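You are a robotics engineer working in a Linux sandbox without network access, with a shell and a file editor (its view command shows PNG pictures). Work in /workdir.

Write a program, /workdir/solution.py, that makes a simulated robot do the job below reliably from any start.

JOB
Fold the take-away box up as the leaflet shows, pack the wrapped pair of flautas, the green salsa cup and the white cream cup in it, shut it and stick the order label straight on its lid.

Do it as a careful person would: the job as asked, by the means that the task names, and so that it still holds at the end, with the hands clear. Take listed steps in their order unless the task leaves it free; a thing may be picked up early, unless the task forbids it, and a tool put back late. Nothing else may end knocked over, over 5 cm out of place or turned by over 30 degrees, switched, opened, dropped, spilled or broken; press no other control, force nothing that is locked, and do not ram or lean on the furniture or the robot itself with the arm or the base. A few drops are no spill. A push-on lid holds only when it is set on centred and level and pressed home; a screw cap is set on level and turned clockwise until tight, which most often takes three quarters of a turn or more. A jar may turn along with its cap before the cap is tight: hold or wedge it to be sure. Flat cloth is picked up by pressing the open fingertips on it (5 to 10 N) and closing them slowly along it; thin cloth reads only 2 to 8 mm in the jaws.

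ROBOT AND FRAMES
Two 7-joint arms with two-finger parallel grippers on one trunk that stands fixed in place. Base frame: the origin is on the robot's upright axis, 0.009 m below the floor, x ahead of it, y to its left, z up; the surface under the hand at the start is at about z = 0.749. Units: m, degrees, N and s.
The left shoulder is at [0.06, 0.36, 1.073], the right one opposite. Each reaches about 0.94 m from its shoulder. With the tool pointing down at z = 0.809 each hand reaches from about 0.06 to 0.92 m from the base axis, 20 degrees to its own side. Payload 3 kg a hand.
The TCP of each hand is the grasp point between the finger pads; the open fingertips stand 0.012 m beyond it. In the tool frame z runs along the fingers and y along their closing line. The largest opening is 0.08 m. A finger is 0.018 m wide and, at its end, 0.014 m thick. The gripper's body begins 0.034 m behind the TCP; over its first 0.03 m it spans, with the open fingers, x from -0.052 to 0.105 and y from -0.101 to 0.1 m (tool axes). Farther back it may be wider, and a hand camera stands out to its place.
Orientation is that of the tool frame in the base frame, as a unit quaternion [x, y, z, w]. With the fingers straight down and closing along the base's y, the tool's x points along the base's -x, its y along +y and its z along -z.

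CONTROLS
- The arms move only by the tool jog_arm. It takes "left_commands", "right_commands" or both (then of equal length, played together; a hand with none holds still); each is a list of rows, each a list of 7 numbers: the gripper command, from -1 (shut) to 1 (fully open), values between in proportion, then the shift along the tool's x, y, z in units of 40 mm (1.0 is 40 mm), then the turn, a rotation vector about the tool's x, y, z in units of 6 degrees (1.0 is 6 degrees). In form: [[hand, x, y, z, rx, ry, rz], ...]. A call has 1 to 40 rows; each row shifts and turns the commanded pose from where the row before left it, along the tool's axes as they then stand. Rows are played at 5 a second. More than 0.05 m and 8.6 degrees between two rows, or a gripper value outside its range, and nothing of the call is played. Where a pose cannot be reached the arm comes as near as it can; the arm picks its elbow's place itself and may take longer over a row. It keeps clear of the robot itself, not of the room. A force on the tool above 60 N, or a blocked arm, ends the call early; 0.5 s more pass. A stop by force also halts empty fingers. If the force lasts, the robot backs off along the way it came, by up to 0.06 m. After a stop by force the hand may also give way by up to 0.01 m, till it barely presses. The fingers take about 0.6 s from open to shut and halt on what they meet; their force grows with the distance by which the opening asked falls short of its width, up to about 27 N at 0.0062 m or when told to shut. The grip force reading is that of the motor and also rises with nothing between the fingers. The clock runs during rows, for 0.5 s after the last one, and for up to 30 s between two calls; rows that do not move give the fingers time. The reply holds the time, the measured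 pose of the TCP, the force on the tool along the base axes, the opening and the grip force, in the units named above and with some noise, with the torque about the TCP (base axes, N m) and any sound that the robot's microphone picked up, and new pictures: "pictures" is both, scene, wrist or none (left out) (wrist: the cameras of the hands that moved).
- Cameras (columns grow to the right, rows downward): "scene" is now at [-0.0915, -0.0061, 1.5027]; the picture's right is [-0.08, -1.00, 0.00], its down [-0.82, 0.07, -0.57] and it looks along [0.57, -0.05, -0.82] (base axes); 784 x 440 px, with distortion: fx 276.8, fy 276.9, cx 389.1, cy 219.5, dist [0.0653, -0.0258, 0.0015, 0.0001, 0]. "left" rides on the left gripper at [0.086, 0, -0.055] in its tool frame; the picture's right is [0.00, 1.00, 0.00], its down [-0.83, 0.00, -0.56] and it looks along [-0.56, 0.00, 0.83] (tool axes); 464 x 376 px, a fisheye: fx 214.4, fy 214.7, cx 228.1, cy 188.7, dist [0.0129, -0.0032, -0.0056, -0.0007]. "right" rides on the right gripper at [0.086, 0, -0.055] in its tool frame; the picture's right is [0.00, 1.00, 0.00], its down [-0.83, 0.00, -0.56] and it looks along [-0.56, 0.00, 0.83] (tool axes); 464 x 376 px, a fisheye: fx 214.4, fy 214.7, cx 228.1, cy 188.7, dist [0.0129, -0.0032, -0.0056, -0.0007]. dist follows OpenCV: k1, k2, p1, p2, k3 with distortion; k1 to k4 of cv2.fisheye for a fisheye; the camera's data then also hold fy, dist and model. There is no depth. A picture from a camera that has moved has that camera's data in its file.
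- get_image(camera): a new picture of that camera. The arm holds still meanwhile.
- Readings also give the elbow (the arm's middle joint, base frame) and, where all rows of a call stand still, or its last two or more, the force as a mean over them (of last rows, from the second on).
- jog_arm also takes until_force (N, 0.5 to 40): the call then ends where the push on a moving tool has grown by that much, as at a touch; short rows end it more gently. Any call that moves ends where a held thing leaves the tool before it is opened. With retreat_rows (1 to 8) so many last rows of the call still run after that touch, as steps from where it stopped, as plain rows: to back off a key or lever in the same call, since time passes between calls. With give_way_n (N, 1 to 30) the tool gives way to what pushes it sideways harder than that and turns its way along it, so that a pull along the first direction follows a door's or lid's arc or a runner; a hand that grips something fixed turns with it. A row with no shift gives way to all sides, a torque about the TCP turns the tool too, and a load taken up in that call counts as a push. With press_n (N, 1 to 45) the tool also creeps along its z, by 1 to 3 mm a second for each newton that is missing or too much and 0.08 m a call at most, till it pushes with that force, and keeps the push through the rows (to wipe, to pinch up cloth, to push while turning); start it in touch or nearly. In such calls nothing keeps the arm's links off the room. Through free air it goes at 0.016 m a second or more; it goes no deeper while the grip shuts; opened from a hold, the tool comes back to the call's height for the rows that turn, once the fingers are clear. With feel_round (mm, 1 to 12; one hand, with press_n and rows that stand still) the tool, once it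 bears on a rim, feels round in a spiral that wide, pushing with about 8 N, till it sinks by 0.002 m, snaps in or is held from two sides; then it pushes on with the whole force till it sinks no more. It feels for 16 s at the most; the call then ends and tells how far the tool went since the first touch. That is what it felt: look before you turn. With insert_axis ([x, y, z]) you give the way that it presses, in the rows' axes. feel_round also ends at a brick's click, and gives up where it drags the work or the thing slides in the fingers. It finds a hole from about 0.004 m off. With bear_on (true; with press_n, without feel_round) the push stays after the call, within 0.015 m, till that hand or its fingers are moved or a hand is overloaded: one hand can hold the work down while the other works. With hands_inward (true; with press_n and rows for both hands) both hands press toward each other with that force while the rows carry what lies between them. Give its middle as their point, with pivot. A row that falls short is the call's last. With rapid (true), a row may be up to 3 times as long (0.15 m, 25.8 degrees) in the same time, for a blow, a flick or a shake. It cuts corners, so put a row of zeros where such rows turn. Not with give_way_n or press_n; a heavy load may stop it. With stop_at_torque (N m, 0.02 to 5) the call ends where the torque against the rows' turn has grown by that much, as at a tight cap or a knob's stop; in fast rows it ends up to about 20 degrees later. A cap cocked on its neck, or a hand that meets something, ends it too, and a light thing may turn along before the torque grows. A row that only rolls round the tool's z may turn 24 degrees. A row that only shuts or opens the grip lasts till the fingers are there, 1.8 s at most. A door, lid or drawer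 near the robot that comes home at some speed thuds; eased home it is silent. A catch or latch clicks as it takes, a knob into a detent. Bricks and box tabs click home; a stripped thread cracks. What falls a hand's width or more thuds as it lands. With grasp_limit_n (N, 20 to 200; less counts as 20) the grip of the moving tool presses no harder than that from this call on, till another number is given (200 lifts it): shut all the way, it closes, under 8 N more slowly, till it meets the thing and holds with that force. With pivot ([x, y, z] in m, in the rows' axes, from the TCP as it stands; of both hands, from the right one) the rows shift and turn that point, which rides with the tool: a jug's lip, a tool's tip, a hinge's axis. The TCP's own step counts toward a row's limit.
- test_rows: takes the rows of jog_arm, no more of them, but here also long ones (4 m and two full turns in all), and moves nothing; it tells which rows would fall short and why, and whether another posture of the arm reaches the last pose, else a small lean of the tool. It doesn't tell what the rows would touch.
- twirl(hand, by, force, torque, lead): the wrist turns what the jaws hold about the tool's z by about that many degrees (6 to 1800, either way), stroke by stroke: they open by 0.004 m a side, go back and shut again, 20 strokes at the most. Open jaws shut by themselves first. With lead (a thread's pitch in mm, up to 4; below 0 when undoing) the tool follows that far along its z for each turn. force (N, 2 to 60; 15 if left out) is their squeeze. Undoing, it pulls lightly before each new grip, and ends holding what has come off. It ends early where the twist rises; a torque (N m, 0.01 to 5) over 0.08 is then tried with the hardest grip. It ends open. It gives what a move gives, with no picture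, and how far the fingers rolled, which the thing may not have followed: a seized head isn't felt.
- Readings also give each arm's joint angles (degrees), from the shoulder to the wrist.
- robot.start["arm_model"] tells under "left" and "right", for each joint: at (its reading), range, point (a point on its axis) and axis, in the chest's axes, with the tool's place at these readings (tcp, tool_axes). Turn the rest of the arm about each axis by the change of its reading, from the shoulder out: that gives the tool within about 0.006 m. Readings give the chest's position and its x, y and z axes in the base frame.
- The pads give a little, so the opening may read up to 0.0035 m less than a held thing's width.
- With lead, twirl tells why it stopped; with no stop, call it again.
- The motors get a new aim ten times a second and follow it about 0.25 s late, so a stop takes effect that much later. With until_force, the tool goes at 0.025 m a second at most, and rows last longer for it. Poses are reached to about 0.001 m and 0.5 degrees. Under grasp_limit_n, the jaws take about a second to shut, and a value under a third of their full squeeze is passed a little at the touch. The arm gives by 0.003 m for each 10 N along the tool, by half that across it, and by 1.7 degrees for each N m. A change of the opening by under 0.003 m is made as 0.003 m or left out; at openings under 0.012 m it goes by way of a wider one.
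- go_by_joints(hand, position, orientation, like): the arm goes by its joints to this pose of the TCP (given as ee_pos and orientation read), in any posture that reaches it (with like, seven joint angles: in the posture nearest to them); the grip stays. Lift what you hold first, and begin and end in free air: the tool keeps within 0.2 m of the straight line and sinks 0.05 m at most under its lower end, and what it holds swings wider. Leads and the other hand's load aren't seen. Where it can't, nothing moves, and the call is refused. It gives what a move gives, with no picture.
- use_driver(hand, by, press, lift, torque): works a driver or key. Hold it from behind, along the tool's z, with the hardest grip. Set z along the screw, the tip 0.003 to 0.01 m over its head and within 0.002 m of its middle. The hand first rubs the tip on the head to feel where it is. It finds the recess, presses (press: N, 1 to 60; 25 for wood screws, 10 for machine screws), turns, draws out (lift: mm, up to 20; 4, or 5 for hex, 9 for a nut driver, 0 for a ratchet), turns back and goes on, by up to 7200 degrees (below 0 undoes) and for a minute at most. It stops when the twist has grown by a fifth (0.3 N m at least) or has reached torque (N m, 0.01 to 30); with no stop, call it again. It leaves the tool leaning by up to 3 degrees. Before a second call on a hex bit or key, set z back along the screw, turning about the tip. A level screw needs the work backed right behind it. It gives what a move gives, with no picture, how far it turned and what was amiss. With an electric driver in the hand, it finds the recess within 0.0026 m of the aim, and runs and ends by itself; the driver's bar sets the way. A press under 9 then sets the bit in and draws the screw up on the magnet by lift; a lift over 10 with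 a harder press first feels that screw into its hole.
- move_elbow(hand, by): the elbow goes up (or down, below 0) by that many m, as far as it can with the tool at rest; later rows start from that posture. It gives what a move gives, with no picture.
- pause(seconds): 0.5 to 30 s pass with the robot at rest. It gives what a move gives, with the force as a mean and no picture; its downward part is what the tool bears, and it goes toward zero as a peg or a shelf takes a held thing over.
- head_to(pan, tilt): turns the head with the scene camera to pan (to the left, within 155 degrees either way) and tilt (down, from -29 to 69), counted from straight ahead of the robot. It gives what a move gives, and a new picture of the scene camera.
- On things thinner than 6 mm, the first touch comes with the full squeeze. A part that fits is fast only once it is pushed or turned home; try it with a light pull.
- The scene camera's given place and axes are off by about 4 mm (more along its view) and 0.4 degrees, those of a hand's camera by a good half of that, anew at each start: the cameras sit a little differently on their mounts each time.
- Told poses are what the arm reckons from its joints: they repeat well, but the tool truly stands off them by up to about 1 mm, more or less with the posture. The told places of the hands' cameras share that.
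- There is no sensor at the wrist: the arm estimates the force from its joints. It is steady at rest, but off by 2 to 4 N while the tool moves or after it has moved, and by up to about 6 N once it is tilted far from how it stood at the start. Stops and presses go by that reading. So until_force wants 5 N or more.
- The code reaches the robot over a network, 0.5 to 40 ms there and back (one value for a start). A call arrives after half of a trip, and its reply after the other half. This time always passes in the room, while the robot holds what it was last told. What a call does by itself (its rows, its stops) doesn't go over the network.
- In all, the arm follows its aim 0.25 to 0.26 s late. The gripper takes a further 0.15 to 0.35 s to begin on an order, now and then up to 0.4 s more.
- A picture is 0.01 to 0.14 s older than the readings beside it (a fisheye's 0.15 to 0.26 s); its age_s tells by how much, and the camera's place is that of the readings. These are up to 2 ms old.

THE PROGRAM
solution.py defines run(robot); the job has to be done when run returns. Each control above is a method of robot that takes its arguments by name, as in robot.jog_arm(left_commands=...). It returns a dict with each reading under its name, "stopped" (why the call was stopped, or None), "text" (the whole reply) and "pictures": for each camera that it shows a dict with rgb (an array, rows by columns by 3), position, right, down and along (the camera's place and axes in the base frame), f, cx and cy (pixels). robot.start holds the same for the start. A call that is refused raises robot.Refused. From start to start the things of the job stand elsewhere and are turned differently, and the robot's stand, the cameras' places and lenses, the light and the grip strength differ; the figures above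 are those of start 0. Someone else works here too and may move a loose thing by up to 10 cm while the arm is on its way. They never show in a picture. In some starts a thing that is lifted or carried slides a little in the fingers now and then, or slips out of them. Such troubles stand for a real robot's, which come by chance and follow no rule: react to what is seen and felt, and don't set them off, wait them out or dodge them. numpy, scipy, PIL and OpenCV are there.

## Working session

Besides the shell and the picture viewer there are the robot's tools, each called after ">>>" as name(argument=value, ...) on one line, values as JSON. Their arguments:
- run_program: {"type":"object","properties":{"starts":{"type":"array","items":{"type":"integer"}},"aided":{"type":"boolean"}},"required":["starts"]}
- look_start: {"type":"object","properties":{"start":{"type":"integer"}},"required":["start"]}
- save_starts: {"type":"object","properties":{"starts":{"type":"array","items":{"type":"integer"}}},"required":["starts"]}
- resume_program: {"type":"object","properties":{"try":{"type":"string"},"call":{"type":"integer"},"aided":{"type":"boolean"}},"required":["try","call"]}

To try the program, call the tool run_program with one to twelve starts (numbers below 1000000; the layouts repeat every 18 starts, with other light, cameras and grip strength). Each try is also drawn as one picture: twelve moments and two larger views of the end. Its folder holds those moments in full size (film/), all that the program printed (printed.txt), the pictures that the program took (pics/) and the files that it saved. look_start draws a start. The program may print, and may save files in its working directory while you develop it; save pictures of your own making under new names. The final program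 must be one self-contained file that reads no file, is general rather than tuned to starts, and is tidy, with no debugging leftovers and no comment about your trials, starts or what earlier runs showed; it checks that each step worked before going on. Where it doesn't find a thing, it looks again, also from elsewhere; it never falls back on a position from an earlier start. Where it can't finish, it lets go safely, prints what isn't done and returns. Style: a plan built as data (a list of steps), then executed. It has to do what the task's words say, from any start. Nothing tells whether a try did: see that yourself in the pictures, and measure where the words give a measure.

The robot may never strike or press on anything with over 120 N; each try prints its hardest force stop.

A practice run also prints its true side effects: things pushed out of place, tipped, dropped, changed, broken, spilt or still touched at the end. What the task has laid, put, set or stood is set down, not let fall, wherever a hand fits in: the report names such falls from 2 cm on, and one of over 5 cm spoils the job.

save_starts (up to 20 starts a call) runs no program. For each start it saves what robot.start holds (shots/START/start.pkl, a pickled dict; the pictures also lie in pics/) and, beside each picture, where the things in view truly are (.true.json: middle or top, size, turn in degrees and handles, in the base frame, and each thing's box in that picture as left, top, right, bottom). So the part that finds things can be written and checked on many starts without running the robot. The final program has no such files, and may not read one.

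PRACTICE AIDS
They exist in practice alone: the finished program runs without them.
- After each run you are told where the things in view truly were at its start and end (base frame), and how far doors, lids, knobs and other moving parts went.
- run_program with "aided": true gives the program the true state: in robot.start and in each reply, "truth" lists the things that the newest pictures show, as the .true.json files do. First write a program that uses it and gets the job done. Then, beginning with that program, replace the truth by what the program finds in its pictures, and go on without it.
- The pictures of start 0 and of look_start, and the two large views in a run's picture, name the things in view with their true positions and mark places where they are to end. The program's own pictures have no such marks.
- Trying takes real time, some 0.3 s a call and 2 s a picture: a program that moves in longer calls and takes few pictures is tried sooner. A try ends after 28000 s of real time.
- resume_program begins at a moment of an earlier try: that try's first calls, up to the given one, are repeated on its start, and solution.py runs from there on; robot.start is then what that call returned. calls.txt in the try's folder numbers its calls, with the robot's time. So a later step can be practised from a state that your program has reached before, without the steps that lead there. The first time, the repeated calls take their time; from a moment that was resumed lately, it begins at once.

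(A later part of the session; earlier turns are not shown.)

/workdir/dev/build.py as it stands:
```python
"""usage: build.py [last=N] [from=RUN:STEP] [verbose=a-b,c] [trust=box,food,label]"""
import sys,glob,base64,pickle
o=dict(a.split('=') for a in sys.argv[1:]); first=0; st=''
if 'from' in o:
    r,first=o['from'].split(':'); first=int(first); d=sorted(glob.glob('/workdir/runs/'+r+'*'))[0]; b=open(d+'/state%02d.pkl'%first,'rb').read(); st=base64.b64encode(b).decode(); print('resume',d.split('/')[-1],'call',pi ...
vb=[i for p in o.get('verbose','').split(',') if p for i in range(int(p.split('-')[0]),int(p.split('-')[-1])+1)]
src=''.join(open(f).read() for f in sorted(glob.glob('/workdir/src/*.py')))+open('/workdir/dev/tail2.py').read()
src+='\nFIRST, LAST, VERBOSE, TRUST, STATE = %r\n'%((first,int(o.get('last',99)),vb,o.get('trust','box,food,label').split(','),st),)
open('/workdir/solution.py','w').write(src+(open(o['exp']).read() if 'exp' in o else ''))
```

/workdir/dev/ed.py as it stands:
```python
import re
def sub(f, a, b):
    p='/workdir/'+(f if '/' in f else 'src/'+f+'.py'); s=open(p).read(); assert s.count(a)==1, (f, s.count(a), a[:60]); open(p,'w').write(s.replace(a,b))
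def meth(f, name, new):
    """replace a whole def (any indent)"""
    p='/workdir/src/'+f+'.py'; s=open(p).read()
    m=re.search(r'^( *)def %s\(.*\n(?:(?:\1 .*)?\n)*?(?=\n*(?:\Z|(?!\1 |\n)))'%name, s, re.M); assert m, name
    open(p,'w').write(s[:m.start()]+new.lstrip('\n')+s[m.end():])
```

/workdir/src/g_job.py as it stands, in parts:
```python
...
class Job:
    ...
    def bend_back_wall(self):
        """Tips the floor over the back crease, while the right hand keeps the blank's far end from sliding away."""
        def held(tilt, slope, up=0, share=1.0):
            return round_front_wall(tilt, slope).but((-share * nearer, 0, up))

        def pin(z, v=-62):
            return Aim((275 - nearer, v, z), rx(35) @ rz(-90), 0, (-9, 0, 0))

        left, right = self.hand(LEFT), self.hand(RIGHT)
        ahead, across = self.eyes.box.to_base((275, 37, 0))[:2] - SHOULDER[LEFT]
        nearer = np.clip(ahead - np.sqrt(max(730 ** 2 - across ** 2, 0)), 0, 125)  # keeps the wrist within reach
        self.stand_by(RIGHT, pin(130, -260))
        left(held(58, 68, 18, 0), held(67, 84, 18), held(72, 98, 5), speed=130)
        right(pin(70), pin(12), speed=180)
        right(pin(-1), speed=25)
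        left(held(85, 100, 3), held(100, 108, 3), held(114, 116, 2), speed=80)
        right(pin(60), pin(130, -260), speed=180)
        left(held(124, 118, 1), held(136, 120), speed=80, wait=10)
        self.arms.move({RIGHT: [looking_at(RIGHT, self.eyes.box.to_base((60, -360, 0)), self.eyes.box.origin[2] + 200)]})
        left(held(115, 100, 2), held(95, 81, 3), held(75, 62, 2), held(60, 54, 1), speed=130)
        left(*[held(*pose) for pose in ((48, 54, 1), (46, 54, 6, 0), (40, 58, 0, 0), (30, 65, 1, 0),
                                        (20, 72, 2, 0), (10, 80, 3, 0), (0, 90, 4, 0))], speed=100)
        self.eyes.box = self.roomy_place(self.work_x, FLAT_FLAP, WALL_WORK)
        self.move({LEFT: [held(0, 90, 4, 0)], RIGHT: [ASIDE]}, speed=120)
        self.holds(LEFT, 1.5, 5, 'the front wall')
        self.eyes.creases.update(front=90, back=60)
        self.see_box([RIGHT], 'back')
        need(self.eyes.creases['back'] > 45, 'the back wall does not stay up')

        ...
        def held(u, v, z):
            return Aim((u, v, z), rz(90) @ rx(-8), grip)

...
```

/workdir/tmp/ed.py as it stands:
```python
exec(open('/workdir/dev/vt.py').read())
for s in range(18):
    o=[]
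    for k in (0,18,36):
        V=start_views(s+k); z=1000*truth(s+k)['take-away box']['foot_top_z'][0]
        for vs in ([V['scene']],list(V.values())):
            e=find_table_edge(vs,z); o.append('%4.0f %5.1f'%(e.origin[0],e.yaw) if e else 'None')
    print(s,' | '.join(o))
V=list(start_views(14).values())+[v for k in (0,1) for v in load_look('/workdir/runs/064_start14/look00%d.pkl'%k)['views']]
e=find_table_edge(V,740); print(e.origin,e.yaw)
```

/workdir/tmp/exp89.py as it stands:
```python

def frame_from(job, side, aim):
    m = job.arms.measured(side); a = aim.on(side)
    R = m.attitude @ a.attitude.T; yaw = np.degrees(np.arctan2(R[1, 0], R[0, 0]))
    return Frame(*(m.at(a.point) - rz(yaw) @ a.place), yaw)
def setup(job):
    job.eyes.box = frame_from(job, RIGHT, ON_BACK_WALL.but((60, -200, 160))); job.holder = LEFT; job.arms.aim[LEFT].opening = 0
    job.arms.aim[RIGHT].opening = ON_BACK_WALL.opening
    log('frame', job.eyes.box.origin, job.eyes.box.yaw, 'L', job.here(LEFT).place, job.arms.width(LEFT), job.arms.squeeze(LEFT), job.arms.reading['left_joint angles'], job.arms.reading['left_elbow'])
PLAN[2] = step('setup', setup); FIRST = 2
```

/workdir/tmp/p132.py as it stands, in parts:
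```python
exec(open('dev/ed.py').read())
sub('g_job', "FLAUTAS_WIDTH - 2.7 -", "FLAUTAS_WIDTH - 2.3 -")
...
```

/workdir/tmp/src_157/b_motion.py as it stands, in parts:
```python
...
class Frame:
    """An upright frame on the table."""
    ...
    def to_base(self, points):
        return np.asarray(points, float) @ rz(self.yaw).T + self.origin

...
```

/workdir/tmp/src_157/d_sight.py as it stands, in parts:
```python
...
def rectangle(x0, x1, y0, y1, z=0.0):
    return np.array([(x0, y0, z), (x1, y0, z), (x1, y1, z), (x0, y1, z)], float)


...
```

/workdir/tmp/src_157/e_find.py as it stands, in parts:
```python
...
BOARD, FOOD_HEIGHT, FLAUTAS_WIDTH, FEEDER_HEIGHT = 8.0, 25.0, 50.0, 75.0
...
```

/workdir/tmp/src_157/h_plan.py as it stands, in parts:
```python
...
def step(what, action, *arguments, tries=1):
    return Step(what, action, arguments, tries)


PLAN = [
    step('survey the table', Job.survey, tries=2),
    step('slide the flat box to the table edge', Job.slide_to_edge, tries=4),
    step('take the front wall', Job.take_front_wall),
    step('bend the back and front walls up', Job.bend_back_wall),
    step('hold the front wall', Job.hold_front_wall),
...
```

```bash
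cd /workdir; for d in runs/1[23]*; do if [ -f $d/log.txt ]; then awk '/^== 3 /{f=1} /^== 4 /{f=0} f&&/L\[-62 75 45\]|L\[-1?[0-9]+ 75 141\]/{printf "%s | ", $0}' $d/log.txt | cut -c1-200 | sed "s|^|$d |"; fi; done | grep 141 | tail -22
```

```text
runs/129_start24  t74 L[-24 75 141] w2.9   |  t77 L[-62 75 45] w2.9   |  t79 L[-62 75 45] w2.9 R[-20 -205 170] w80.0   | 
runs/129_start36  t70 L[-24 75 141] w2.9   |  t73 L[-62 75 45] w2.9   |  t75 L[-62 75 45] w2.9 R[-20 -205 170] w80.0   | 
runs/129_start38  t71 L[-149 75 141] w2.9   |  t72 L[-62 75 45] d[-101 -0 85] w2.9 left hand out of reach, approached as far as the arm can: row 2 (row 2: the arm would meet the other arm; short by 0.008 m and 0.0 deg
runs/129_start39  t72 L[-24 75 141] d[1 0 -2] w3.0   |  t75 L[-62 75 45] w3.0   |  t77 L[-62 75 45] w3.0 R[-20 -205 170] w79.8   | 
runs/129_start42  t73 L[-24 75 141] w3.0   |  t75 L[-62 75 45] w3.0   |  t78 L[-62 75 45] w3.0 R[-20 -205 170] w79.8   | 
runs/129_start43  t75 L[-149 75 141] w3.0   |  t79 L[-62 75 45] w3.0   |  t81 L[-62 75 45] w3.0 R[-20 -205 170] w80.0   | 
runs/129_start44  t74 L[-30 75 141] w2.9   |  t76 L[-62 75 45] w2.9   |  t78 L[-62 75 45] w2.9 R[-20 -205 170] w79.9   | 
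runs/129_start45  t76 L[-24 75 141] d[1 0 -2] w2.8   |  t78 L[-62 75 45] w2.8   |  t80 L[-62 75 45] w2.8 R[-20 -205 170] w79.7   | 
runs/129_start46  t78 L[-91 75 141] w2.9   |  t81 L[-62 75 45] w2.9   |  t83 L[-62 75 45] w2.9 R[-20 -205 170] w80.1   | 
runs/129_start47  t72 L[-25 75 141] w2.8   |  t75 L[-62 75 45] w2.8   |  t77 L[-62 75 45] w2.8 R[-20 -205 170] w79.7   | 
runs/129_start48  t70 L[-80 75 141] w2.9   |  t73 L[-62 75 45] w2.9   |  t76 L[-62 75 45] w2.9 R[-20 -205 170] w79.6   | 
runs/129_start49  t75 L[-46 75 141] w2.9   |  t77 L[-62 75 45] w2.9   |  t80 L[-62 75 45] w2.9 R[-20 -205 170] w79.4   | 
runs/130_start37  t72 L[-149 75 141] d[1 -1 -2] w2.9   |  t76 L[-62 75 45] w2.9   |  t78 L[-62 75 45] w2.9 R[-20 -205 170] w80.0   | 
runs/130_start41  t70 L[-32 75 141] w2.8   |  t73 L[-62 75 45] w3.0   |  t75 L[-62 75 45] w3.0 R[-20 -205 170] w79.8   | 
runs/130_start50  t70 L[-24 75 141] d[1 -0 -2] w2.8   |  t72 L[-62 75 45] w2.8   |  t75 L[-62 75 45] w2.8 R[-20 -205 170] w80.0   | 
runs/130_start51  t74 L[-121 75 141] d[0 -1 -3] w2.8   |  t77 L[-62 75 45] w2.8   |  t79 L[-62 75 45] w2.8 R[-20 -205 170] w79.8   | 
runs/130_start52  t71 L[-68 75 141] w3.0   |  t74 L[-62 75 45] w3.0   |  t76 L[-62 75 45] w3.0 R[-20 -205 170] w79.9   | 
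runs/130_start53  t72 L[-149 75 141] w2.9   |  t76 L[-62 75 45] w2.9   |  t78 L[-62 75 45] w2.9 R[-20 -205 170] w80.1   | 
runs/134_start74  t74 L[-149 75 141] d[6 0 2] w2.9 left hand out of reach, approached as far as the arm can: row 11 (row 11: the arm would meet the other arm; short by 0.006 m and 1.0 degrees)  |  t74 L[-62 75 45] d[-
```

```bash
cd /workdir && cat dev/dryall.sh dev/dry2.sh; sed -n 275,640p src/g_job.py
```

```text
# per layout: worst warning of each kind per step
mkdir -p /workdir/tmp/d; cd /workdir
for n in ${@:-$(seq 0 17)}; do echo $n; done | xargs -P2 -I{} sh -c 'mkdir -p tmp/d/{}; WD=/workdir/tmp/d/{} python dev/fake.py {} > tmp/d/{}.txt 2>&1'
python - $@ <<'P'
import re,sys
for n in sys.argv[1:] or range(18):
    w={};s=0;x=''
    for l in open(f'/workdir/tmp/d/{n}.txt'):
        if l.startswith('=='): s=int(l.split()[1]); what=l
        if 'TROUBLE' in l or 'Error' in l: x+=l
        for k,v,p in re.findall(r'(\w+):(-?\d+)\(([^)]*)\)',l):
            if k=='food' and 'pack' in what or k=='feeder' and 'take the label' in what and p[1]=='f': continue
            if (s,k) not in w or int(v)<w[s,k][0]: w[s,k]=(int(v),p)
    print(n,'|',' '.join('%d:%s%d(%s)'%(*k,*v) for k,v in w.items()),x)
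P
python /workdir/dev/fake.py $1 | awk '/^==/{s=$2} /:-?[0-9]+\(|TROUBLE|Error|File|IK [1-9]/{print s, $0}' | sed -E 's/ t[0-9]+//; s/ w[0-9.]+//g' | tr -s ' '
        hand(at_ear(55, -128, 38, 40, 80, 5, 40), at_ear(36, -108, 38, 48, 80, 10, 40), speed=100)
        hand(at_ear(25, -106, 38, 52, 50, 0, 25), wait=2)
        hand(at_ear(25, -68, 33, 57, 50, 0, 25), speed=60, wait=12)
        hand(at_ear(25, -135, 38, 45, 50, 0, 25), speed=60)
        self.stand_by(side, at_ear(-10, -180, 70, 40, 80), ASIDE)
        ears = [f'{NAME[side]} front ear', f'{NAME[side]} back ear']
        self.eyes.creases.update(dict.fromkeys(ears, 75))
        self.see_box([side], 'back', *ears)
        need(all(self.eyes.creases[ear] > 45 for ear in ears), 'an ear does not stay in')

    def raise_side(self, side):
        """The other hand tilts the box, so that this one gets round the flat side flap and bends it up."""
        def tilted(aim):
            return aim.turned(rx(-tilt), (0, edge, 0))

        hand, (_, edge, tilt) = self.hand(side), HOLDS[side]
        grip = self.here(-side)
        self.hand(-side)(tilted(grip.on(LEFT)).on(LEFT), speed=60)
        hand(tilted(astride_side(-245, 40, 37)), tilted(astride_side(-245, -16, 37)), speed=160)
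        hand(*map(tilted, (astride_side(-217, -14, 40), astride_side(-214, 0, 42),
                           round_side_flap(12, 25, 46, 50), round_side_flap(14, 30, 46))), speed=70)
        hand(tilted(round_side_flap(14, 30)), wait=2)
        self.move({side: [round_side_flap(40, 20)], -side: [grip]}, speed=60)
        hand(round_side_flap(58, 12), round_side_flap(75, 8), round_side_flap(90, 3), speed=80, wait=6)
        hand(astride_side(-100, 100, 25), speed=35)
        hand(astride_side(-72, 96, 45), astride_side(-60, 82, 55), speed=80, wait=6)
        hand(astride_side(-150, 110, 55), *CLEAR_OF_SIDE[side], speed=150)
        outer, top = f'{NAME[side]} outer', f'{NAME[side]} top'
        self.eyes.creases.update({outer: 50, top: 35})
        self.box_moved([side], 'back', outer, top)
        need(self.eyes.creases[outer] > 25, 'the side wall does not stay up')

    def lock_first_side(self):
        """The far finger pulls the back wall upright; the side wall, pressed against its edge, keeps it so."""
        hand = self.hand(RIGHT)
        hand(at_side_wall(20, -200, 66, 39, 80), at_side_wall(20, -170, 28, 46, 80), speed=80)
        hand(at_side_wall(20, -142, 29, 52, 80, 3), at_side_wall(20, -128, 41, 59, 80, 6),
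             at_side_wall(20, -103, 49, 66, 80, 11), at_side_wall(-18, -102, 50, 66, 80, 10), speed=60)
        hand(at_side_wall(-19, -91, 50, 66, 80, 4), at_side_wall(-18, -93, 50, 60, 80, -9), speed=20)
        hand(at_side_wall(-18, -93, 50, 50, 46, -9), speed=30, ease=True, wait=1)
        hand(at_side_wall(-18, -93, 50, 45, 46, -10, 40), astride_side(-93, 50, 45), speed=40)
        self.arms.lift_elbow(RIGHT)
        hand(astride_side(-93, 50, 28), astride_side(-93, 49, 12), astride_side(-93, 46, 2), speed=40)
        self.seat_tabs(RIGHT, -93.5)

    def lock_second_side(self):
        """The right hand holds the finished side till this one stands upright between the left jaws."""
        hand, other, grip = self.hand(LEFT), self.hand(RIGHT), self.here(RIGHT)
        hand(astride_side(-250, 58, 25), astride_side(-200, 58, 32), astride_side(-160, 58, 45), speed=80)
        hand(astride_side(-130, 50, 45), astride_side(-100, 50, 45), astride_side(-100, 37, 38), speed=40)
        other(grip.but(opening=36), wait=3)
        other(Aim((-20, -100, 75), rx(15), 36), ASIDE, speed=100)
        self.holder = None
        hand(astride_side(-100, 38, 20), speed=30)
        self.seat_tabs(LEFT, -100)

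    def seat_tabs(self, side, v):
        """Folds the inner wall down against the outer one and presses its tabs into the floor."""
        def pads(lean, width, z=28):
            return astride_side(v + 18 * sin(lean), z, lean, width)

        def push(aim, by):
            """The arm pushes the harder, the farther its aim lies below the hand."""
            height = self.arms.measured(side).place[2] - self.eyes.box.origin[2]
            hand(aim.but((0, 0, height - by - aim.place[2])), speed=25, wait=2)

        hand, locked = self.hand(side), self.arms.clicks + 2
        tight, loose = pads(-3.5, 10, 12).but(opening=8), pads(-2, 12).but(opening=13)
        hand(astride_side(v, 36, 3, 42), pads(0, 29, 25), speed=25, ease=True)
        for _ in range(3):
            # The tabs catch on the floor; the hand's turn back toward upright lifts them over it.
            hand(pads(-4, 28, 27), pads(-8, 27), pads(-8, 17), speed=15, ease=True, wait=1)
            hand(pads(-8, 13).but(opening=8), wait=3)
            hand(*[pads(*pose).but(opening=8) for pose in ((-6.5, 12), (-5, 11), (-3.5, 10))], wait=3)
            if self.arms.width(side) > 10.5:
                hand(*[pads(lean, 10).but(opening=8) for lean in (-1, 2, 5, 5, 1, -3.5)], wait=2)
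            if self.arms.width(side) < 11:
                hand(tight, speed=15, wait=1)
                push(tight, 13)
                # A second push, with a looser pinch, seats the tabs. The fingers open only under a light load.
                light = 5 if self.arms.clicks < locked else 0
                for aim, by in ((tight, light), (loose, light), (loose, 9), (loose, 0)):
                    push(aim, by)
            hand(pads(0, 24, 25), speed=30, ease=True, wait=1)
            if self.arms.clicks >= locked:
                break
        need(self.arms.clicks >= locked, f'the {NAME[side]} tabs did not click in')
        self.eyes.creases.update({f'{NAME[side]} {part}': 90 for part in ('front ear', 'back ear', 'outer', 'top', 'inner')},
                                 back=89)

    def change_hands(self):
        left, right, grip = self.hand(LEFT), self.hand(RIGHT), HOLDS[LEFT][0]
        along = self.here(RIGHT).place[0] - grip.place[0]
        right(grip.but((along, 0, 0), opening=20), grip.but(opening=20), speed=60)
        right(grip, wait=3)
        self.holds(RIGHT, 7, 12, 'the side wall')
        self.holder, free = RIGHT, self.here(LEFT).but(opening=50)
        left(free, wait=2)
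        left(free.but(back=70), free.but((0, -50, 20), back=70))
        self.eyes.box = self.roomy_place(self.work_x, OVER_BOARD, WALL_GRIP)
        right(grip, speed=60)
        self.arms.settle_arm(LEFT, self.eyes.box.aim(at_ear(-88, -145, 140, 35).on(LEFT)), [10, 0, 8, 155, 90, 30, 15])
        self.see_box([LEFT], 'lid')

    # ---- the lid

    def clamp(self, side):
        hand, grip = self.hand(side), round_side_wall(28)
        self.see_box(NAME, 'lid')
        hand(grip.but((0, -70, 100)), grip.but((0, 0, 60)))
        need(not self.box_moved(NAME), 'the box has been moved')
        hand(grip, speed=60)
        hand(grip.but(opening=0), wait=3)
        self.holds(side, 7, 12, 'the side wall')
        self.holder = side

    def unclamp(self, side):
        hand, free = self.hand(side), self.here(side).but(opening=26)
        self.holder = None
        hand(free, wait=3)
        need(self.arms.width(side) > 20, f'the {NAME[side]} hand does not open')
        hand(free.but((-3, 0, 60)), speed=120)
        self.stand_by(side, ASIDE)

    def fold_wing(self, side):
        hand = self.hand(side)
        hand(at_wing(40, -190, 140), at_wing(88, -160), speed=200)
        hand(at_wing(86, -127), speed=80)
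        hand(*[at_wing(*spot) for spot in ((55, -123), (40, -109), (27, -90), (18, -75), (23, -61), (26, -57))],
             speed=50, wait=32)
        hand(at_wing(15, -80), at_wing(15, -150, 115), speed=100)
        self.stand_by(side, ASIDE)
        self.eyes.creases[f'{NAME[side]} wing'] = 82
        self.see_box([side], 'lid', f'{NAME[side]} wing')
        need(self.eyes.creases[f'{NAME[side]} wing'] > 65, 'the wing does not stay in')

    def fold_tuck(self):
        """Bends the tuck flap while it swings the lid back, out of the way of the packing hand."""
        hand, lid = self.hand(LEFT), self.eyes.creases['lid'] - 1
        hand(round_tuck(lid, 0, 50).but((0, -160, 50)), round_tuck(lid, 0, 50).but(back=50))
        hand(round_tuck(lid, 0, 50), speed=80)
        self.pinch(LEFT, round_tuck(lid, 0), 'the tuck flap')
        hand(*[round_tuck(*pose) for pose in ((-15, 15), (-30, 35), (-45, 55), (-60, 75), (-75, 95), (-90, 112), (-102, 125))],
             speed=70, wait=14)
        hand(round_tuck(-88, 108), round_tuck(-74, 90), round_tuck(-60, 72), speed=80)
        hand(round_tuck(-60, 72, 30), wait=3)
        hand(round_tuck(-60, 72, 30).but(back=50), speed=100)
        self.stand_by(LEFT, BESIDE_LID)
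        self.eyes.creases.update(lid=-59, tuck=70)
        self.see_box([LEFT], 'lid', 'tuck')
        need(self.eyes.creases['lid'] < -45 and self.eyes.creases['tuck'] > 45, 'the lid does not stay back')

    def raise_lid(self):
        hand, start = self.hand(LEFT), self.eyes.creases['lid'] - 10
        hand(upright(60, -200, 230, 60, 20), behind_lid(start).but((12, 0, 120)))
        hand(behind_lid(start).but((12, 0, 0)), speed=100)
        hand(*map(behind_lid, np.linspace(start, 0, 6)), speed=80, wait=10)
        hand(behind_lid(-15), behind_lid(-30), behind_lid(-45), behind_lid(-45).but((0, 0, 80)), speed=120)
        self.stand_by(LEFT, BESIDE_LID)
        self.eyes.creases['lid'] = -24
        self.see_box([LEFT], 'lid', 'tuck')
        need(self.eyes.creases['lid'] > -40, 'the lid does not stay up')

    def lower_lid(self):
        """Sets the fingers astride the lid's front crease and leads the wings in. A held wall would catch them."""
        hand, lid, tuck = self.hand(LEFT), self.eyes.creases['lid'], self.eyes.creases['tuck']
        above = on_tuck(lid, tuck, 51, 62, 13.5).but((14, 0, 16))
        hand(above.but((0, 0, 30)))
        hand(above, on_tuck(lid + 3, 90, 51, 62, 13.5), on_tuck(lid + 8, 112, 51, 62, 13.5), speed=60)
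        hand(on_tuck(-8, 114, 39, 55), astride_lid_crease(-3, 112, 24, 39), speed=40, ease=True, wait=2)
        hand(astride_lid_crease(-3, 112, 34), speed=40, ease=True)
        self.unclamp(RIGHT)
        jammed = hand(*[astride_lid_crease(*pose) for pose in LOWERING], speed=25, ease=True, until_force=40)
        need(not jammed, 'the wings do not go in')
        self.eyes.creases.update({'lid': 42, 'tuck': 106, 'back': 90, 'left wing': 88, 'right wing': 88})
        self.astride = True

    def hold_down(self):
        """The right hand presses on the top of the side wall, out of the lid's way."""
        hand = self.hand(RIGHT)
        self.stand_by(RIGHT, ASIDE)
        self.see_box([RIGHT], 'lid', 'tuck')
        hand(on_wall_top(130, 70), on_wall_top(80))
        need(hand(on_wall_top(58), speed=15, until_force=8), 'the right hand misses the wall')
        hand(self.here(RIGHT).but((0, 0, -2.5)), wait=1)
        self.holder, self.bearing = RIGHT, self.arms.measured(RIGHT).but((0, -1, -5))

    def see_lid(self):
        """Tells the angles of the lid and the tuck flap."""
        here = self.here(LEFT)
        self.stand_by(LEFT, here.but((0, 0, BESIDE_LID.place[2] - here.place[2])), BESIDE_LID)
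        self.eyes.find_lid(self.eyes.look('left', 'right'))
        return self.eyes.creases['lid'], self.eyes.creases['tuck']

    def tuck_in(self, lid):
        """The hand, astride the lid's front crease, keeps the tuck flap bent till it is inside the front wall."""
        hand = self.hand(LEFT)
        way = [astride_lid_crease(*pose) for pose in LOWERING + BENDING if pose[0] >= min(lid, 50)]
        need(not hand(*way, speed=25, ease=True, wait=1, until_force=30), 'the lid does not go down')
        jammed = hand(*[astride_lid_crease(*pose) for pose in TUCKING], speed=25, ease=True, until_force=20)
        need(not jammed and self.arms.force(LEFT)[2] < 19, 'the tuck flap does not go in')
        hand(astride_lid_crease(74, 109, 66, 26), on_lid(76, 66, -3, 80), speed=25, ease=True)

    def shut_lid(self):
        hand, astride, self.astride = self.hand(LEFT), self.astride, False
        lid, tuck = LOWERING[-1][:2] if astride else self.see_lid()
        self.arms.move({RIGHT: [self.bearing]}, wait=1)
        if astride:
            self.tuck_in(lid)
        elif lid < 60:
            start = astride_lid_crease(lid, tuck, 30)
            hand(start.but(back=70), start.but(back=20), speed=150)
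            hand(start, astride_lid_crease(lid + 4, 100, 50), speed=35, ease=True)
            self.tuck_in(lid + 9)
        else:
            hand(*[on_lid(lid, 66, -3, 80).but((0, 0, up)) for up in (70, 15)], speed=150)
        jammed = hand(*[on_lid(lid, 65, lean, 80) for lid, lean in ((81, 4), (85, 14), (91, 24))],
                      speed=25, wait=2, until_force=30)
        hand(on_lid(91, 65, 24, 80).but((0, 0, 40)), speed=40)
        need(not jammed, 'the lid does not go down')
        need(self.see_lid()[0] > 80, 'the lid springs open')
        self.eyes.creases.update({'lid': 90, 'tuck': 90, 'left wing': 90, 'right wing': 90})
        self.holder = None
        self.stand_by(RIGHT, on_wall_top(90, 6), on_wall_top(130, 70), ASIDE)

    def check_lid(self):
        """Presses the lid home again if it stands open."""
        hand = self.hand(LEFT)
        for _ in range(3):
            self.stand_by(LEFT, OVER_LID)
            self.see_box(NAME, 'lid')
            if self.eyes.creases['lid'] > 87:
                return
            hand(upright(-30, -70, 130, 0, 90))
            hand(upright(-30, -70, 63, 0, 90), speed=25, wait=3, until_force=25)
            hand(upright(-30, -70, 130, 0, 90), speed=40)
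        need(self.eyes.creases['lid'] > 80, 'the lid does not stay shut')

    # ---- the food

    def see_food(self, name, views, place, reach=190):
        """Finds a piece of food near a place, on the board or beside it."""
        eyes, table = self.eyes, self.eyes.box.origin[2]
        frame = eyes.find_food(views, name, (*place[:2], table + BOARD), reach)
        if frame and eyes.depth_on_board(frame.origin) < -15:
            frame = eyes.find_food(views, name, (*frame.origin[:2], table), 20)
        eyes.food[name] = frame or eyes.food[name]
        return frame

    def see_packed(self, name, u, v):
        """Looks for a piece of food near that place in the box. Gives its place there."""
        eyes = self.eyes
        for aim in (upright(-10, 0, 115, 80, 90), upright(0, 0, 130, 80))[::1 if name == FLAUTAS else -1]:
            self.hand(LEFT)(aim, speed=150)
            frame = eyes.find_food(eyes.look('left'), name, eyes.box.to_base((u, v, CARD)), 50 if name == FLAUTAS else 28)
            if frame:
                return eyes.box.from_base(frame.origin)
        raise Trouble(f'no {name} to be seen in the box')

    def note_packed(self, name, u, v):
        self.see_packed(name, u, v)
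        del self.eyes.food[name]
        self.slips = 0

    def grip_yaw(self, name):
        food = self.eyes.food
        if name == FLAUTAS:
            return wrap(food[name].yaw + 60, 180) - 60
        others = np.array([frame.origin for other, frame in food.items() if other != name] + [self.eyes.box.origin])

        def room(yaw):
            fingers = Frame(*food[name].origin, yaw).to_base([(0, -50, 0), (0, 50, 0)])
            return min(np.linalg.norm(fingers[:, None] - others, axis=2).min(), 65) - abs(yaw + 30) / 20

        return max(range(-120, 61, 10), key=room)

    def hover_over(self, name, opening):
        """Comes down over a piece of food, following it if it is moved. Gives the views of it where it lies."""
        def all_food(views, place):
            return {other: self.see_food(other, views, place) for other in eyes.food}[name]

        eyes, heights, views = self.eyes, [110, 40], []
        places = [eyes.food[name].origin, eyes.box.to_base((0, 200, 0)), *round_about(eyes.board.mean(0))]
        self.search(LEFT, places, 190, all_food, name)
        for _ in range(8):
            old = eyes.food[name]
            self.hand(LEFT, Frame(*old.origin, self.grip_yaw(name)))(upright(0, 0, heights[0], opening), speed=140)
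            views += eyes.look('left')
            new = self.see_food(name, views[-1:], old.origin, 130)
            need(new, f'the {name} is no longer to be seen')
            moved = np.linalg.norm(new.origin - old.origin) + abs(wrap(new.yaw - old.yaw, 180)) / 2
            views = views if moved < 5 else views[-1:]
            heights = heights[1:] if moved < (20 if heights[0] > 50 else 5) else heights
            if not heights:
                return views
        raise Trouble(f'the {name} does not lie still')

    def grip_frame(self, name):
        """A frame under a piece of food, turned as the hovering hand is."""
        return Frame(*self.eyes.food[name].origin, lean_and_yaw(self.arms.aim[LEFT].attitude, LEFT)[1])

    def reach_round(self, spot, width):
        """Lowers the open fingers on both sides of a piece of food."""
        hand = self.hand(LEFT, spot)
        hand(upright(0, 0, 36, width + 17), speed=100, wait=1)
        need(not hand(upright(0, 0, 8, width + 17), speed=25, until_force=8), 'a finger landed on something')
        return hand

    def draw_flautas_clear(self):
        """Draws the flautas away from cups that leave a finger no room at their middle. Tells whether it did."""
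        def room(along):
            return np.hypot(np.maximum(np.abs(cups[:, 0] - along) - 9, 0), np.abs(cups[:, 1]) - 48).min()

        middle = self.grip_frame(FLAUTAS)
        cups = middle.from_base([self.eyes.food[name].origin for name in (SALSA, CREAM)])
        nearest = min(cups, key=np.linalg.norm)[1]
        way = nearest - 90 * np.sign(nearest)
        if room(0) > 35 or self.eyes.depth_on_board(middle.to_base((0, way, 0))) < 20:
            return False
        along = max(range(-50, 51, 2), key=lambda along: min(room(along), 38) - abs(along) / 50)
        hand = self.reach_round(Frame(*middle.to_base((along, 0, 0)), middle.yaw), FLAUTAS_WIDTH)
        hand(upright(0, 0, 8, FLAUTAS_WIDTH + 5), wait=2)
        hand(upright(0, -way, 8, FLAUTAS_WIDTH + 5), speed=25)
        hand(upright(0, -way, 8, FLAUTAS_WIDTH + 17), wait=2)
        hand(upright(0, -way, 80, FLAUTAS_WIDTH + 17), speed=80)
        return True

    def close_softly(self, hand, aim):
        """Closes the left hand to about the aim's opening, without a hard squeeze. Gives the opening that was asked.

        The jaws go by whole millimetres from where they stand, and shut hard on a thing if their step ends short of
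        the opening asked. So the widest order that still makes them take a step is found first, in free air.
        """
        start, extra = self.arms.width(LEFT), 0.2
        for more in (0.32, 0.16, 0.08, 0.04, 0.02):
            hand(aim.but(opening=start - 6 + extra + more))
            extra += more * (self.arms.width(LEFT) < start - 5.5)
            hand(aim.but(opening=start))
        opening = start - round(start - aim.opening) + extra - 0.03
        hand(aim.but(opening=opening), wait=4)
        return opening

    def pick_flautas(self):
        """The soft flautas are gripped no tighter than it takes to feel them."""
        self.hover_over(FLAUTAS, 70)
        if self.draw_flautas_clear():
            self.hover_over(FLAUTAS, 70)
        spot = self.grip_frame(FLAUTAS)
        hand = self.reach_round(spot, FLAUTAS_WIDTH)
        for tighter in range(7):
            grip = self.close_softly(hand, upright(0, 0, 8, FLAUTAS_WIDTH - 2.3 - min(self.slips, 2) / 2 - tighter))
            if self.arms.squeeze(LEFT) > 1.2:
                break
            hand(upright(0, 0, 8, FLAUTAS_WIDTH + 17), wait=2)
        else:
            raise Trouble('the flautas were not felt')
        self.load = Load(grip, spot)
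        hand(upright(0, 0, 20, grip), speed=30)
        hand(upright(0, 0, 100, grip), speed=100)

    def pick_cup(self, name):
        """The thin cup is not squeezed: the fingers close round its narrow foot, and it hangs by its rim."""
        self.cup_width = width = self.eyes.measure_cup(self.hover_over(name, 80), self.eyes.food[name])
        spot = self.grip_frame(name)
        hand = self.reach_round(spot, width)
        hand(upright(0, 0, -10, width + 17), speed=10, until_force=6)
```

```bash
cd /workdir && grep -n "FLAP_SWEEP =\|FLAT_FLAP =\|WALL_WORK =" src/*.py && python - <<'EOF'
exec(open('dev/ed.py').read())
sub('g_job',"""        left(*[held(*pose) for pose in ((48, 54, 1), (46, 54, 6, 0), (40, 58, 0, 0), (30, 65, 1, 0),
                                        (20, 72, 2, 0), (10, 80, 3, 0), (0, 90, 4, 0))], speed=100)
""","""        # A steep floor locks on the table when it is pushed, so it is lowered before it slides back.
        left(*[held(*pose) for pose in ((48, 58, 1), (36, 64, 1), (27, 69, 2),
                                        (20, 73, 4, 0), (10, 80, 3, 0), (0, 90, 4, 0))], speed=100)
""")
EOF
cat >> tmp/exp89.py <<'EOF'
def setup2(job):
    setup(job); z = job.eyes.box.origin[2]
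    job.eyes.board = Frame(543, 204, z + BOARD, -101).to_base(rectangle(-90, 90, -95, 95)); job.eyes.label = Frame(576, -539, z + FEEDER_HEIGHT, -12); job.work_x = 469
PLAN[2] = step('setup', setup2)
EOF
python dev/build.py last=7 verbose=3 trust= exp=tmp/exp89.py
```

```text
src/f_aims.py:12:FLAP_SWEEP = ((-100, -80, 75, 130), (170, 252, 252, 170))
src/f_aims.py:13:FLAT_FLAP = ((-72, -62, 62, 72), (160, 238, 238, 160))
src/f_aims.py:14:WALL_WORK = ((-195, -25, 115, 175), (215, 330, 335, 225))
```

>>> resume_program(try="160_start89", call=38, aided=true)

```text
start 89: the program ran to its end; ended at 200 s after 93 calls; force stops 0; side effects: order box front is still touched; order box right side is still touched; picture: runs/163_start89/film.png
truly, at the start (base frame, m): take-away box middle [0.583, -0.175, 0.742], turned -84.0 degrees; wrapped pair of flautas middle [0.595, 0.194, 0.762], turned -101.0 degrees; take-away box inside top [0.587, -0.175, 0.744], turned -84.0 degrees; green salsa cup middle [0.513, 0.254, 0.762], turned -101.0 degrees; white cream cup middle [0.497, 0.169, 0.762], turned -101.0 degrees; order label middle [0.576, -0.539, 0.816], turned -102.0 degrees; take-away box right outer wall middle [0.598, -0.304, 0.742], turned to 0.0 degrees (shut 90.0, open 0.0); take-away box right wall top middle [0.602, -0.339, 0.742], turned to 0.0 degrees (shut 90.0, open 0.0); take-away box right front ear middle [0.506, -0.307, 0.742], turned to -0.0 degrees (shut 90.0, open 0.0); take-away box right inner wall middle [0.606, -0.373, 0.742], turned to 0.0 degrees (shut 90.0, open 0.0); take-away box right back ear middle [0.688, -0.286, 0.742], turned to 0.0 degrees (shut 90.0, open 0.0); pink prep board middle [0.543, 0.204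, 0.745], turned -101.0 degrees; take-away box front wall middle [0.491, -0.185, 0.742], turned to 0.0 degrees (shut 90.0, open 0.0); take-away box left inner wall middle [0.561, 0.023, 0.742], turned to 0.0 degrees (shut 90.0, open 0.0); take-away box back wall middle [0.676, -0.164, 0.742], turned to -0.0 degrees (shut 90.0, open 0.0); label feeder middle [0.602, -0.544, 0.778], turned -102.0 degrees
truly, at the end (base frame, m): take-away box middle [0.469, -0.129, 0.743], turned -90.0 degrees; wrapped pair of flautas middle [0.595, 0.194, 0.762], turned -101.0 degrees; take-away box inside top [0.473, -0.129, 0.744], turned -90.0 degrees; green salsa cup middle [0.513, 0.254, 0.762], turned -101.0 degrees; white cream cup middle [0.497, 0.169, 0.762], turned -101.0 degrees; order label middle [0.576, -0.539, 0.816], turned -102.0 degrees; take-away box right inner wall middle [0.469, -0.22, 0.775], turned to 92.1 degrees (shut 90.0, open 0.0); take-away box right outer wall middle [0.469, -0.227, 0.775], turned to 89.6 degrees (shut 90.0, open 0.0); take-away box right wall top middle [0.469, -0.224, 0.806], turned to 87.2 degrees (shut 90.0, open 0.0); take-away box left front ear middle [0.407, -0.006, 0.773], turned to 0.1 degrees (shut 90.0, open 0.0); take-away box front wall middle [0.407, -0.129, 0.775], turned to 89.5 degrees (shut 90.0, open 0.0); take-away box left outer wall middle [0.469, 0.001, 0.743], turned to 0.7 degrees (shut 90.0, open 0.0); take-away box left wall top middle [0.469, 0.036, 0.743], turned to 1.2 degrees (shut 90.0, open 0.0); take-away box back wall middle [0.532, -0.129, 0.774], turned to 87.1 degrees (shut 90.0, open 0.0); take-away box left back ear middle [0.532, -0.006, 0.772], turned to 0.1 degrees (shut 90.0, open 0.0);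 take-away box left inner wall middle [0.469, 0.07, 0.745], turned to 1.2 degrees (shut 90.0, open 0.0)
truly, parts that move: take-away box right outer wall turns from 90 (shut) to 0 (open) degrees: 0 at the start, -0.5 to 91 on the way, 89.6 at the end; take-away box right wall top turns from 90 (shut) to 0 (open) degrees: 0 at the start, -0.1 to 99.2 on the way, 87.2 at the end; take-away box right front ear turns from 90 (shut) to 0 (open) degrees: -0 at the start, -0 to 141.4 on the way, 89.5 at the end; take-away box right inner wall turns from 90 (shut) to 0 (open) degrees: 0 at the start, 0 to 112.8 on the way, 92.1 at the end; take-away box right back ear turns from 90 (shut) to 0 (open) degrees: 0 at the start, 0 to 123.2 on the way, 89.5 at the end; take-away box front wall turns from 90 (shut) to 0 (open) degrees: 0 at the start, -10.5 to 90.8 on the way, 89.5 at the end; take-away box left inner wall turns from 90 (shut) to 0 (open) degrees: 0 at the start, 0 to 4.2 on the way, 1.2 at the end; take-away box back wall turns from 90 (shut) to 0 (open) degrees: -0 at the start, -0 to 129.5 on the way, 87.1 at the end
```

```bash
cd /workdir && awk '/^== 5 /{exit} {print}' runs/163_start89/log.txt | cut -c1-240; python dev/jl.py 163_start89 7 | cut -c1-150
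```

```text
== 2 setup @0
frame [ 464.  -158.   741.3] 0.541462374695991 L [-30.2 -75.  128.7] 2.9 29.4 [85.4, 23.5, -29.8, 125.2, -47.8, 34.2, 12.9] [0.1161, 0.172, 1.3342]
== 3 bend the back and front walls up @0
 t54 R[150 -260 130] w0.0  :: box[32 -0 55] y0 t48 FW=5
   by joints right [-8 23 -7 117 43 59 46] None
 t57 L[-96 75 163] w2.9  :: box[-75 1 67] y-1 t65 BW=57 FW=31
 t59 R[150 -62 12] w0.0  :: box[-75 1 67] y-1 t65 BW=57 FW=31 L=8
 t60 R[150 -62 -1] d[-1 0 3] w0.0 F[-3 -1 12]  :: box[-76 1 67] y-1 t65 BW=57 FW=31 L=8
 t62 L[4 75 152] d[1 -1 4] w2.9 F[-1 -1 8]  :: box[-33 0 61] y-1 t107 FW=10
 t65 R[150 -260 130] w0.0  :: box[-32 0 61] y-1 t107 BW=106 FW=10
 t69 L[45 75 121] d[6 -1 11] w2.9 F[9 -0 16]  :: box[-9 0 49] y-1 t130 BW=129 FW=-10
 t72 R[537 -517 941] w80.0  :: box[-8 0 49] y-1 t130 BW=130 FW=-10
 t75 L[-149 75 141] w2.9  :: box[-91 2 55] y0 t58 BW=60 FW=-4
 t78 L[-62 75 45] w2.9  :: box[-0 0 3] y-1 t2 BW=60 FW=87
 t81 L[-62 75 45] w2.9 R[-20 -205 170] w80.0  :: box[1 1 2] y-1 t1 BW=61 FW=88
   look 0 right box[1 1 2] y-1 t1 BW=61 FW=88
   box [467 -134 -0] moved 4 err [-2.5 -4.4  0.6] BW 59/61
== 4 hold the front wall @25
 t86 R[-62 -115 102] w29.9  
 t87 R[-62 -80 41] w29.9  
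 t89 R[-62 -80 41] w4.1  
 t90 R[-62 -80 41] w2.9  
 t92 R[-62 -77 36] w2.9  
 t93 L[-60 79 39] w13.9  
 t95 L[-62 80 42] w13.9  
 t96 L[-62 80 43] w3.8  
 t98 L[-62 80 43] w2.9  
 t99 L[-61 77 38] w2.9  
 t101 R[-62 -80 41] w29.9  
 t105 R[-20 -205 170] w79.5 L[-62 80 41] w2.9  
   look 1 right box[1 4 2] y-1 t1 BW=61
   box [465 -134 -0] moved 2 err [-2.6 -4.5  0.6] BW 60/61
7 t150 R[20 -170 28] r[-6 29 0 132 67 51 25]  
7 t153 R[-18 -102 50] r[-9 33 4 130 68 70 17]  
7 t155 R[-18 -93 50] r[-9 26 5 141 87 58 15]  
7 t157 R[-18 -93 50] r[-4 20 6 145 87 47 19]  
7 t160 R[-9 -93 50] r[3 15 5 147 79 44 -64]  
7 t162 R[-9 -93 46] r[37 15 -12 150 18 15 7] arms:26(block/body) 
7 t167 R[-9 -94 25] r[37 19 -12 150 19 13 7] arms:34(block/body) 
7 t169 R[-9 -96 28] r[48 20 -24 149 9 15 17] arms:32(block/body) 
7 t170 R[-9 -96 28] r[48 20 -24 149 9 15 17] arms:34(block/body) 
7 t172 R[-9 -95 28] r[40 18 -17 150 14 13 10] arms:40(block/body) 
7 t174 R[-9 -95 28] r[40 19 -17 150 14 13 11] arms:40(block/body) 
7 t176 R[-9 -95 12] r[40 19 -16 150 14 12 11] arms:41(block/body) 
7 t177 R[-9 -95 14] r[40 19 -16 150 14 13 11] arms:41(block/body) 
7 t179 R[-9 -95 22] r[40 19 -17 150 14 13 11] arms:40(block/body) 
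7 t180 R[-9 -94 22] r[37 20 -14 150 16 12 9] arms:41(block/body) 
7 t182 R[-9 -94 13] r[37 20 -13 150 16 11 9] arms:41(block/body) 
7 t183 R[-9 -94 21] r[37 20 -14 150 16 12 9] arms:40(block/body) 
7 t184 R[-9 -94 25] r[35 19 -11 150 18 12 8] arms:36(block/body) 
7 t187 R[-9 -96 28] r[50 21 -25 149 5 16 21] arms:32(block/body) 
7 t188 R[-9 -96 28] r[49 20 -25 149 6 16 20] arms:35(block/body) 
7 t190 R[-9 -95 28] r[41 19 -18 150 12 13 13] arms:41(block/body) 
7 t192 R[-9 -95 12] r[39 20 -16 150 13 12 12] arms:41(block/body) 
7 t193 R[-9 -95 10] r[39 20 -16 150 13 12 12] arms:42(block/body) 
7 t195 R[-9 -95 17] r[40 20 -16 150 13 12 12] arms:41(block/body) 
7 t196 R[-9 -94 17] r[37 20 -14 150 15 11 10] arms:41(block/body) 
7 t197 R[-9 -94 11] r[36 20 -13 150 15 10 10] arms:41(block/body) 
7 t198 R[-9 -94 20] r[37 20 -14 150 14 11 10] arms:40(block/body) 
7 t200 R[-9 -94 25] r[34 19 -10 150 17 12 8] arms:37(block/body) 
```

```bash
cd /workdir && cat src/*.py > solution.py && rm -rf tmp/src_164 && cp -r src tmp/src_164 && grep -c "dev only" solution.py
```

```text
0
```

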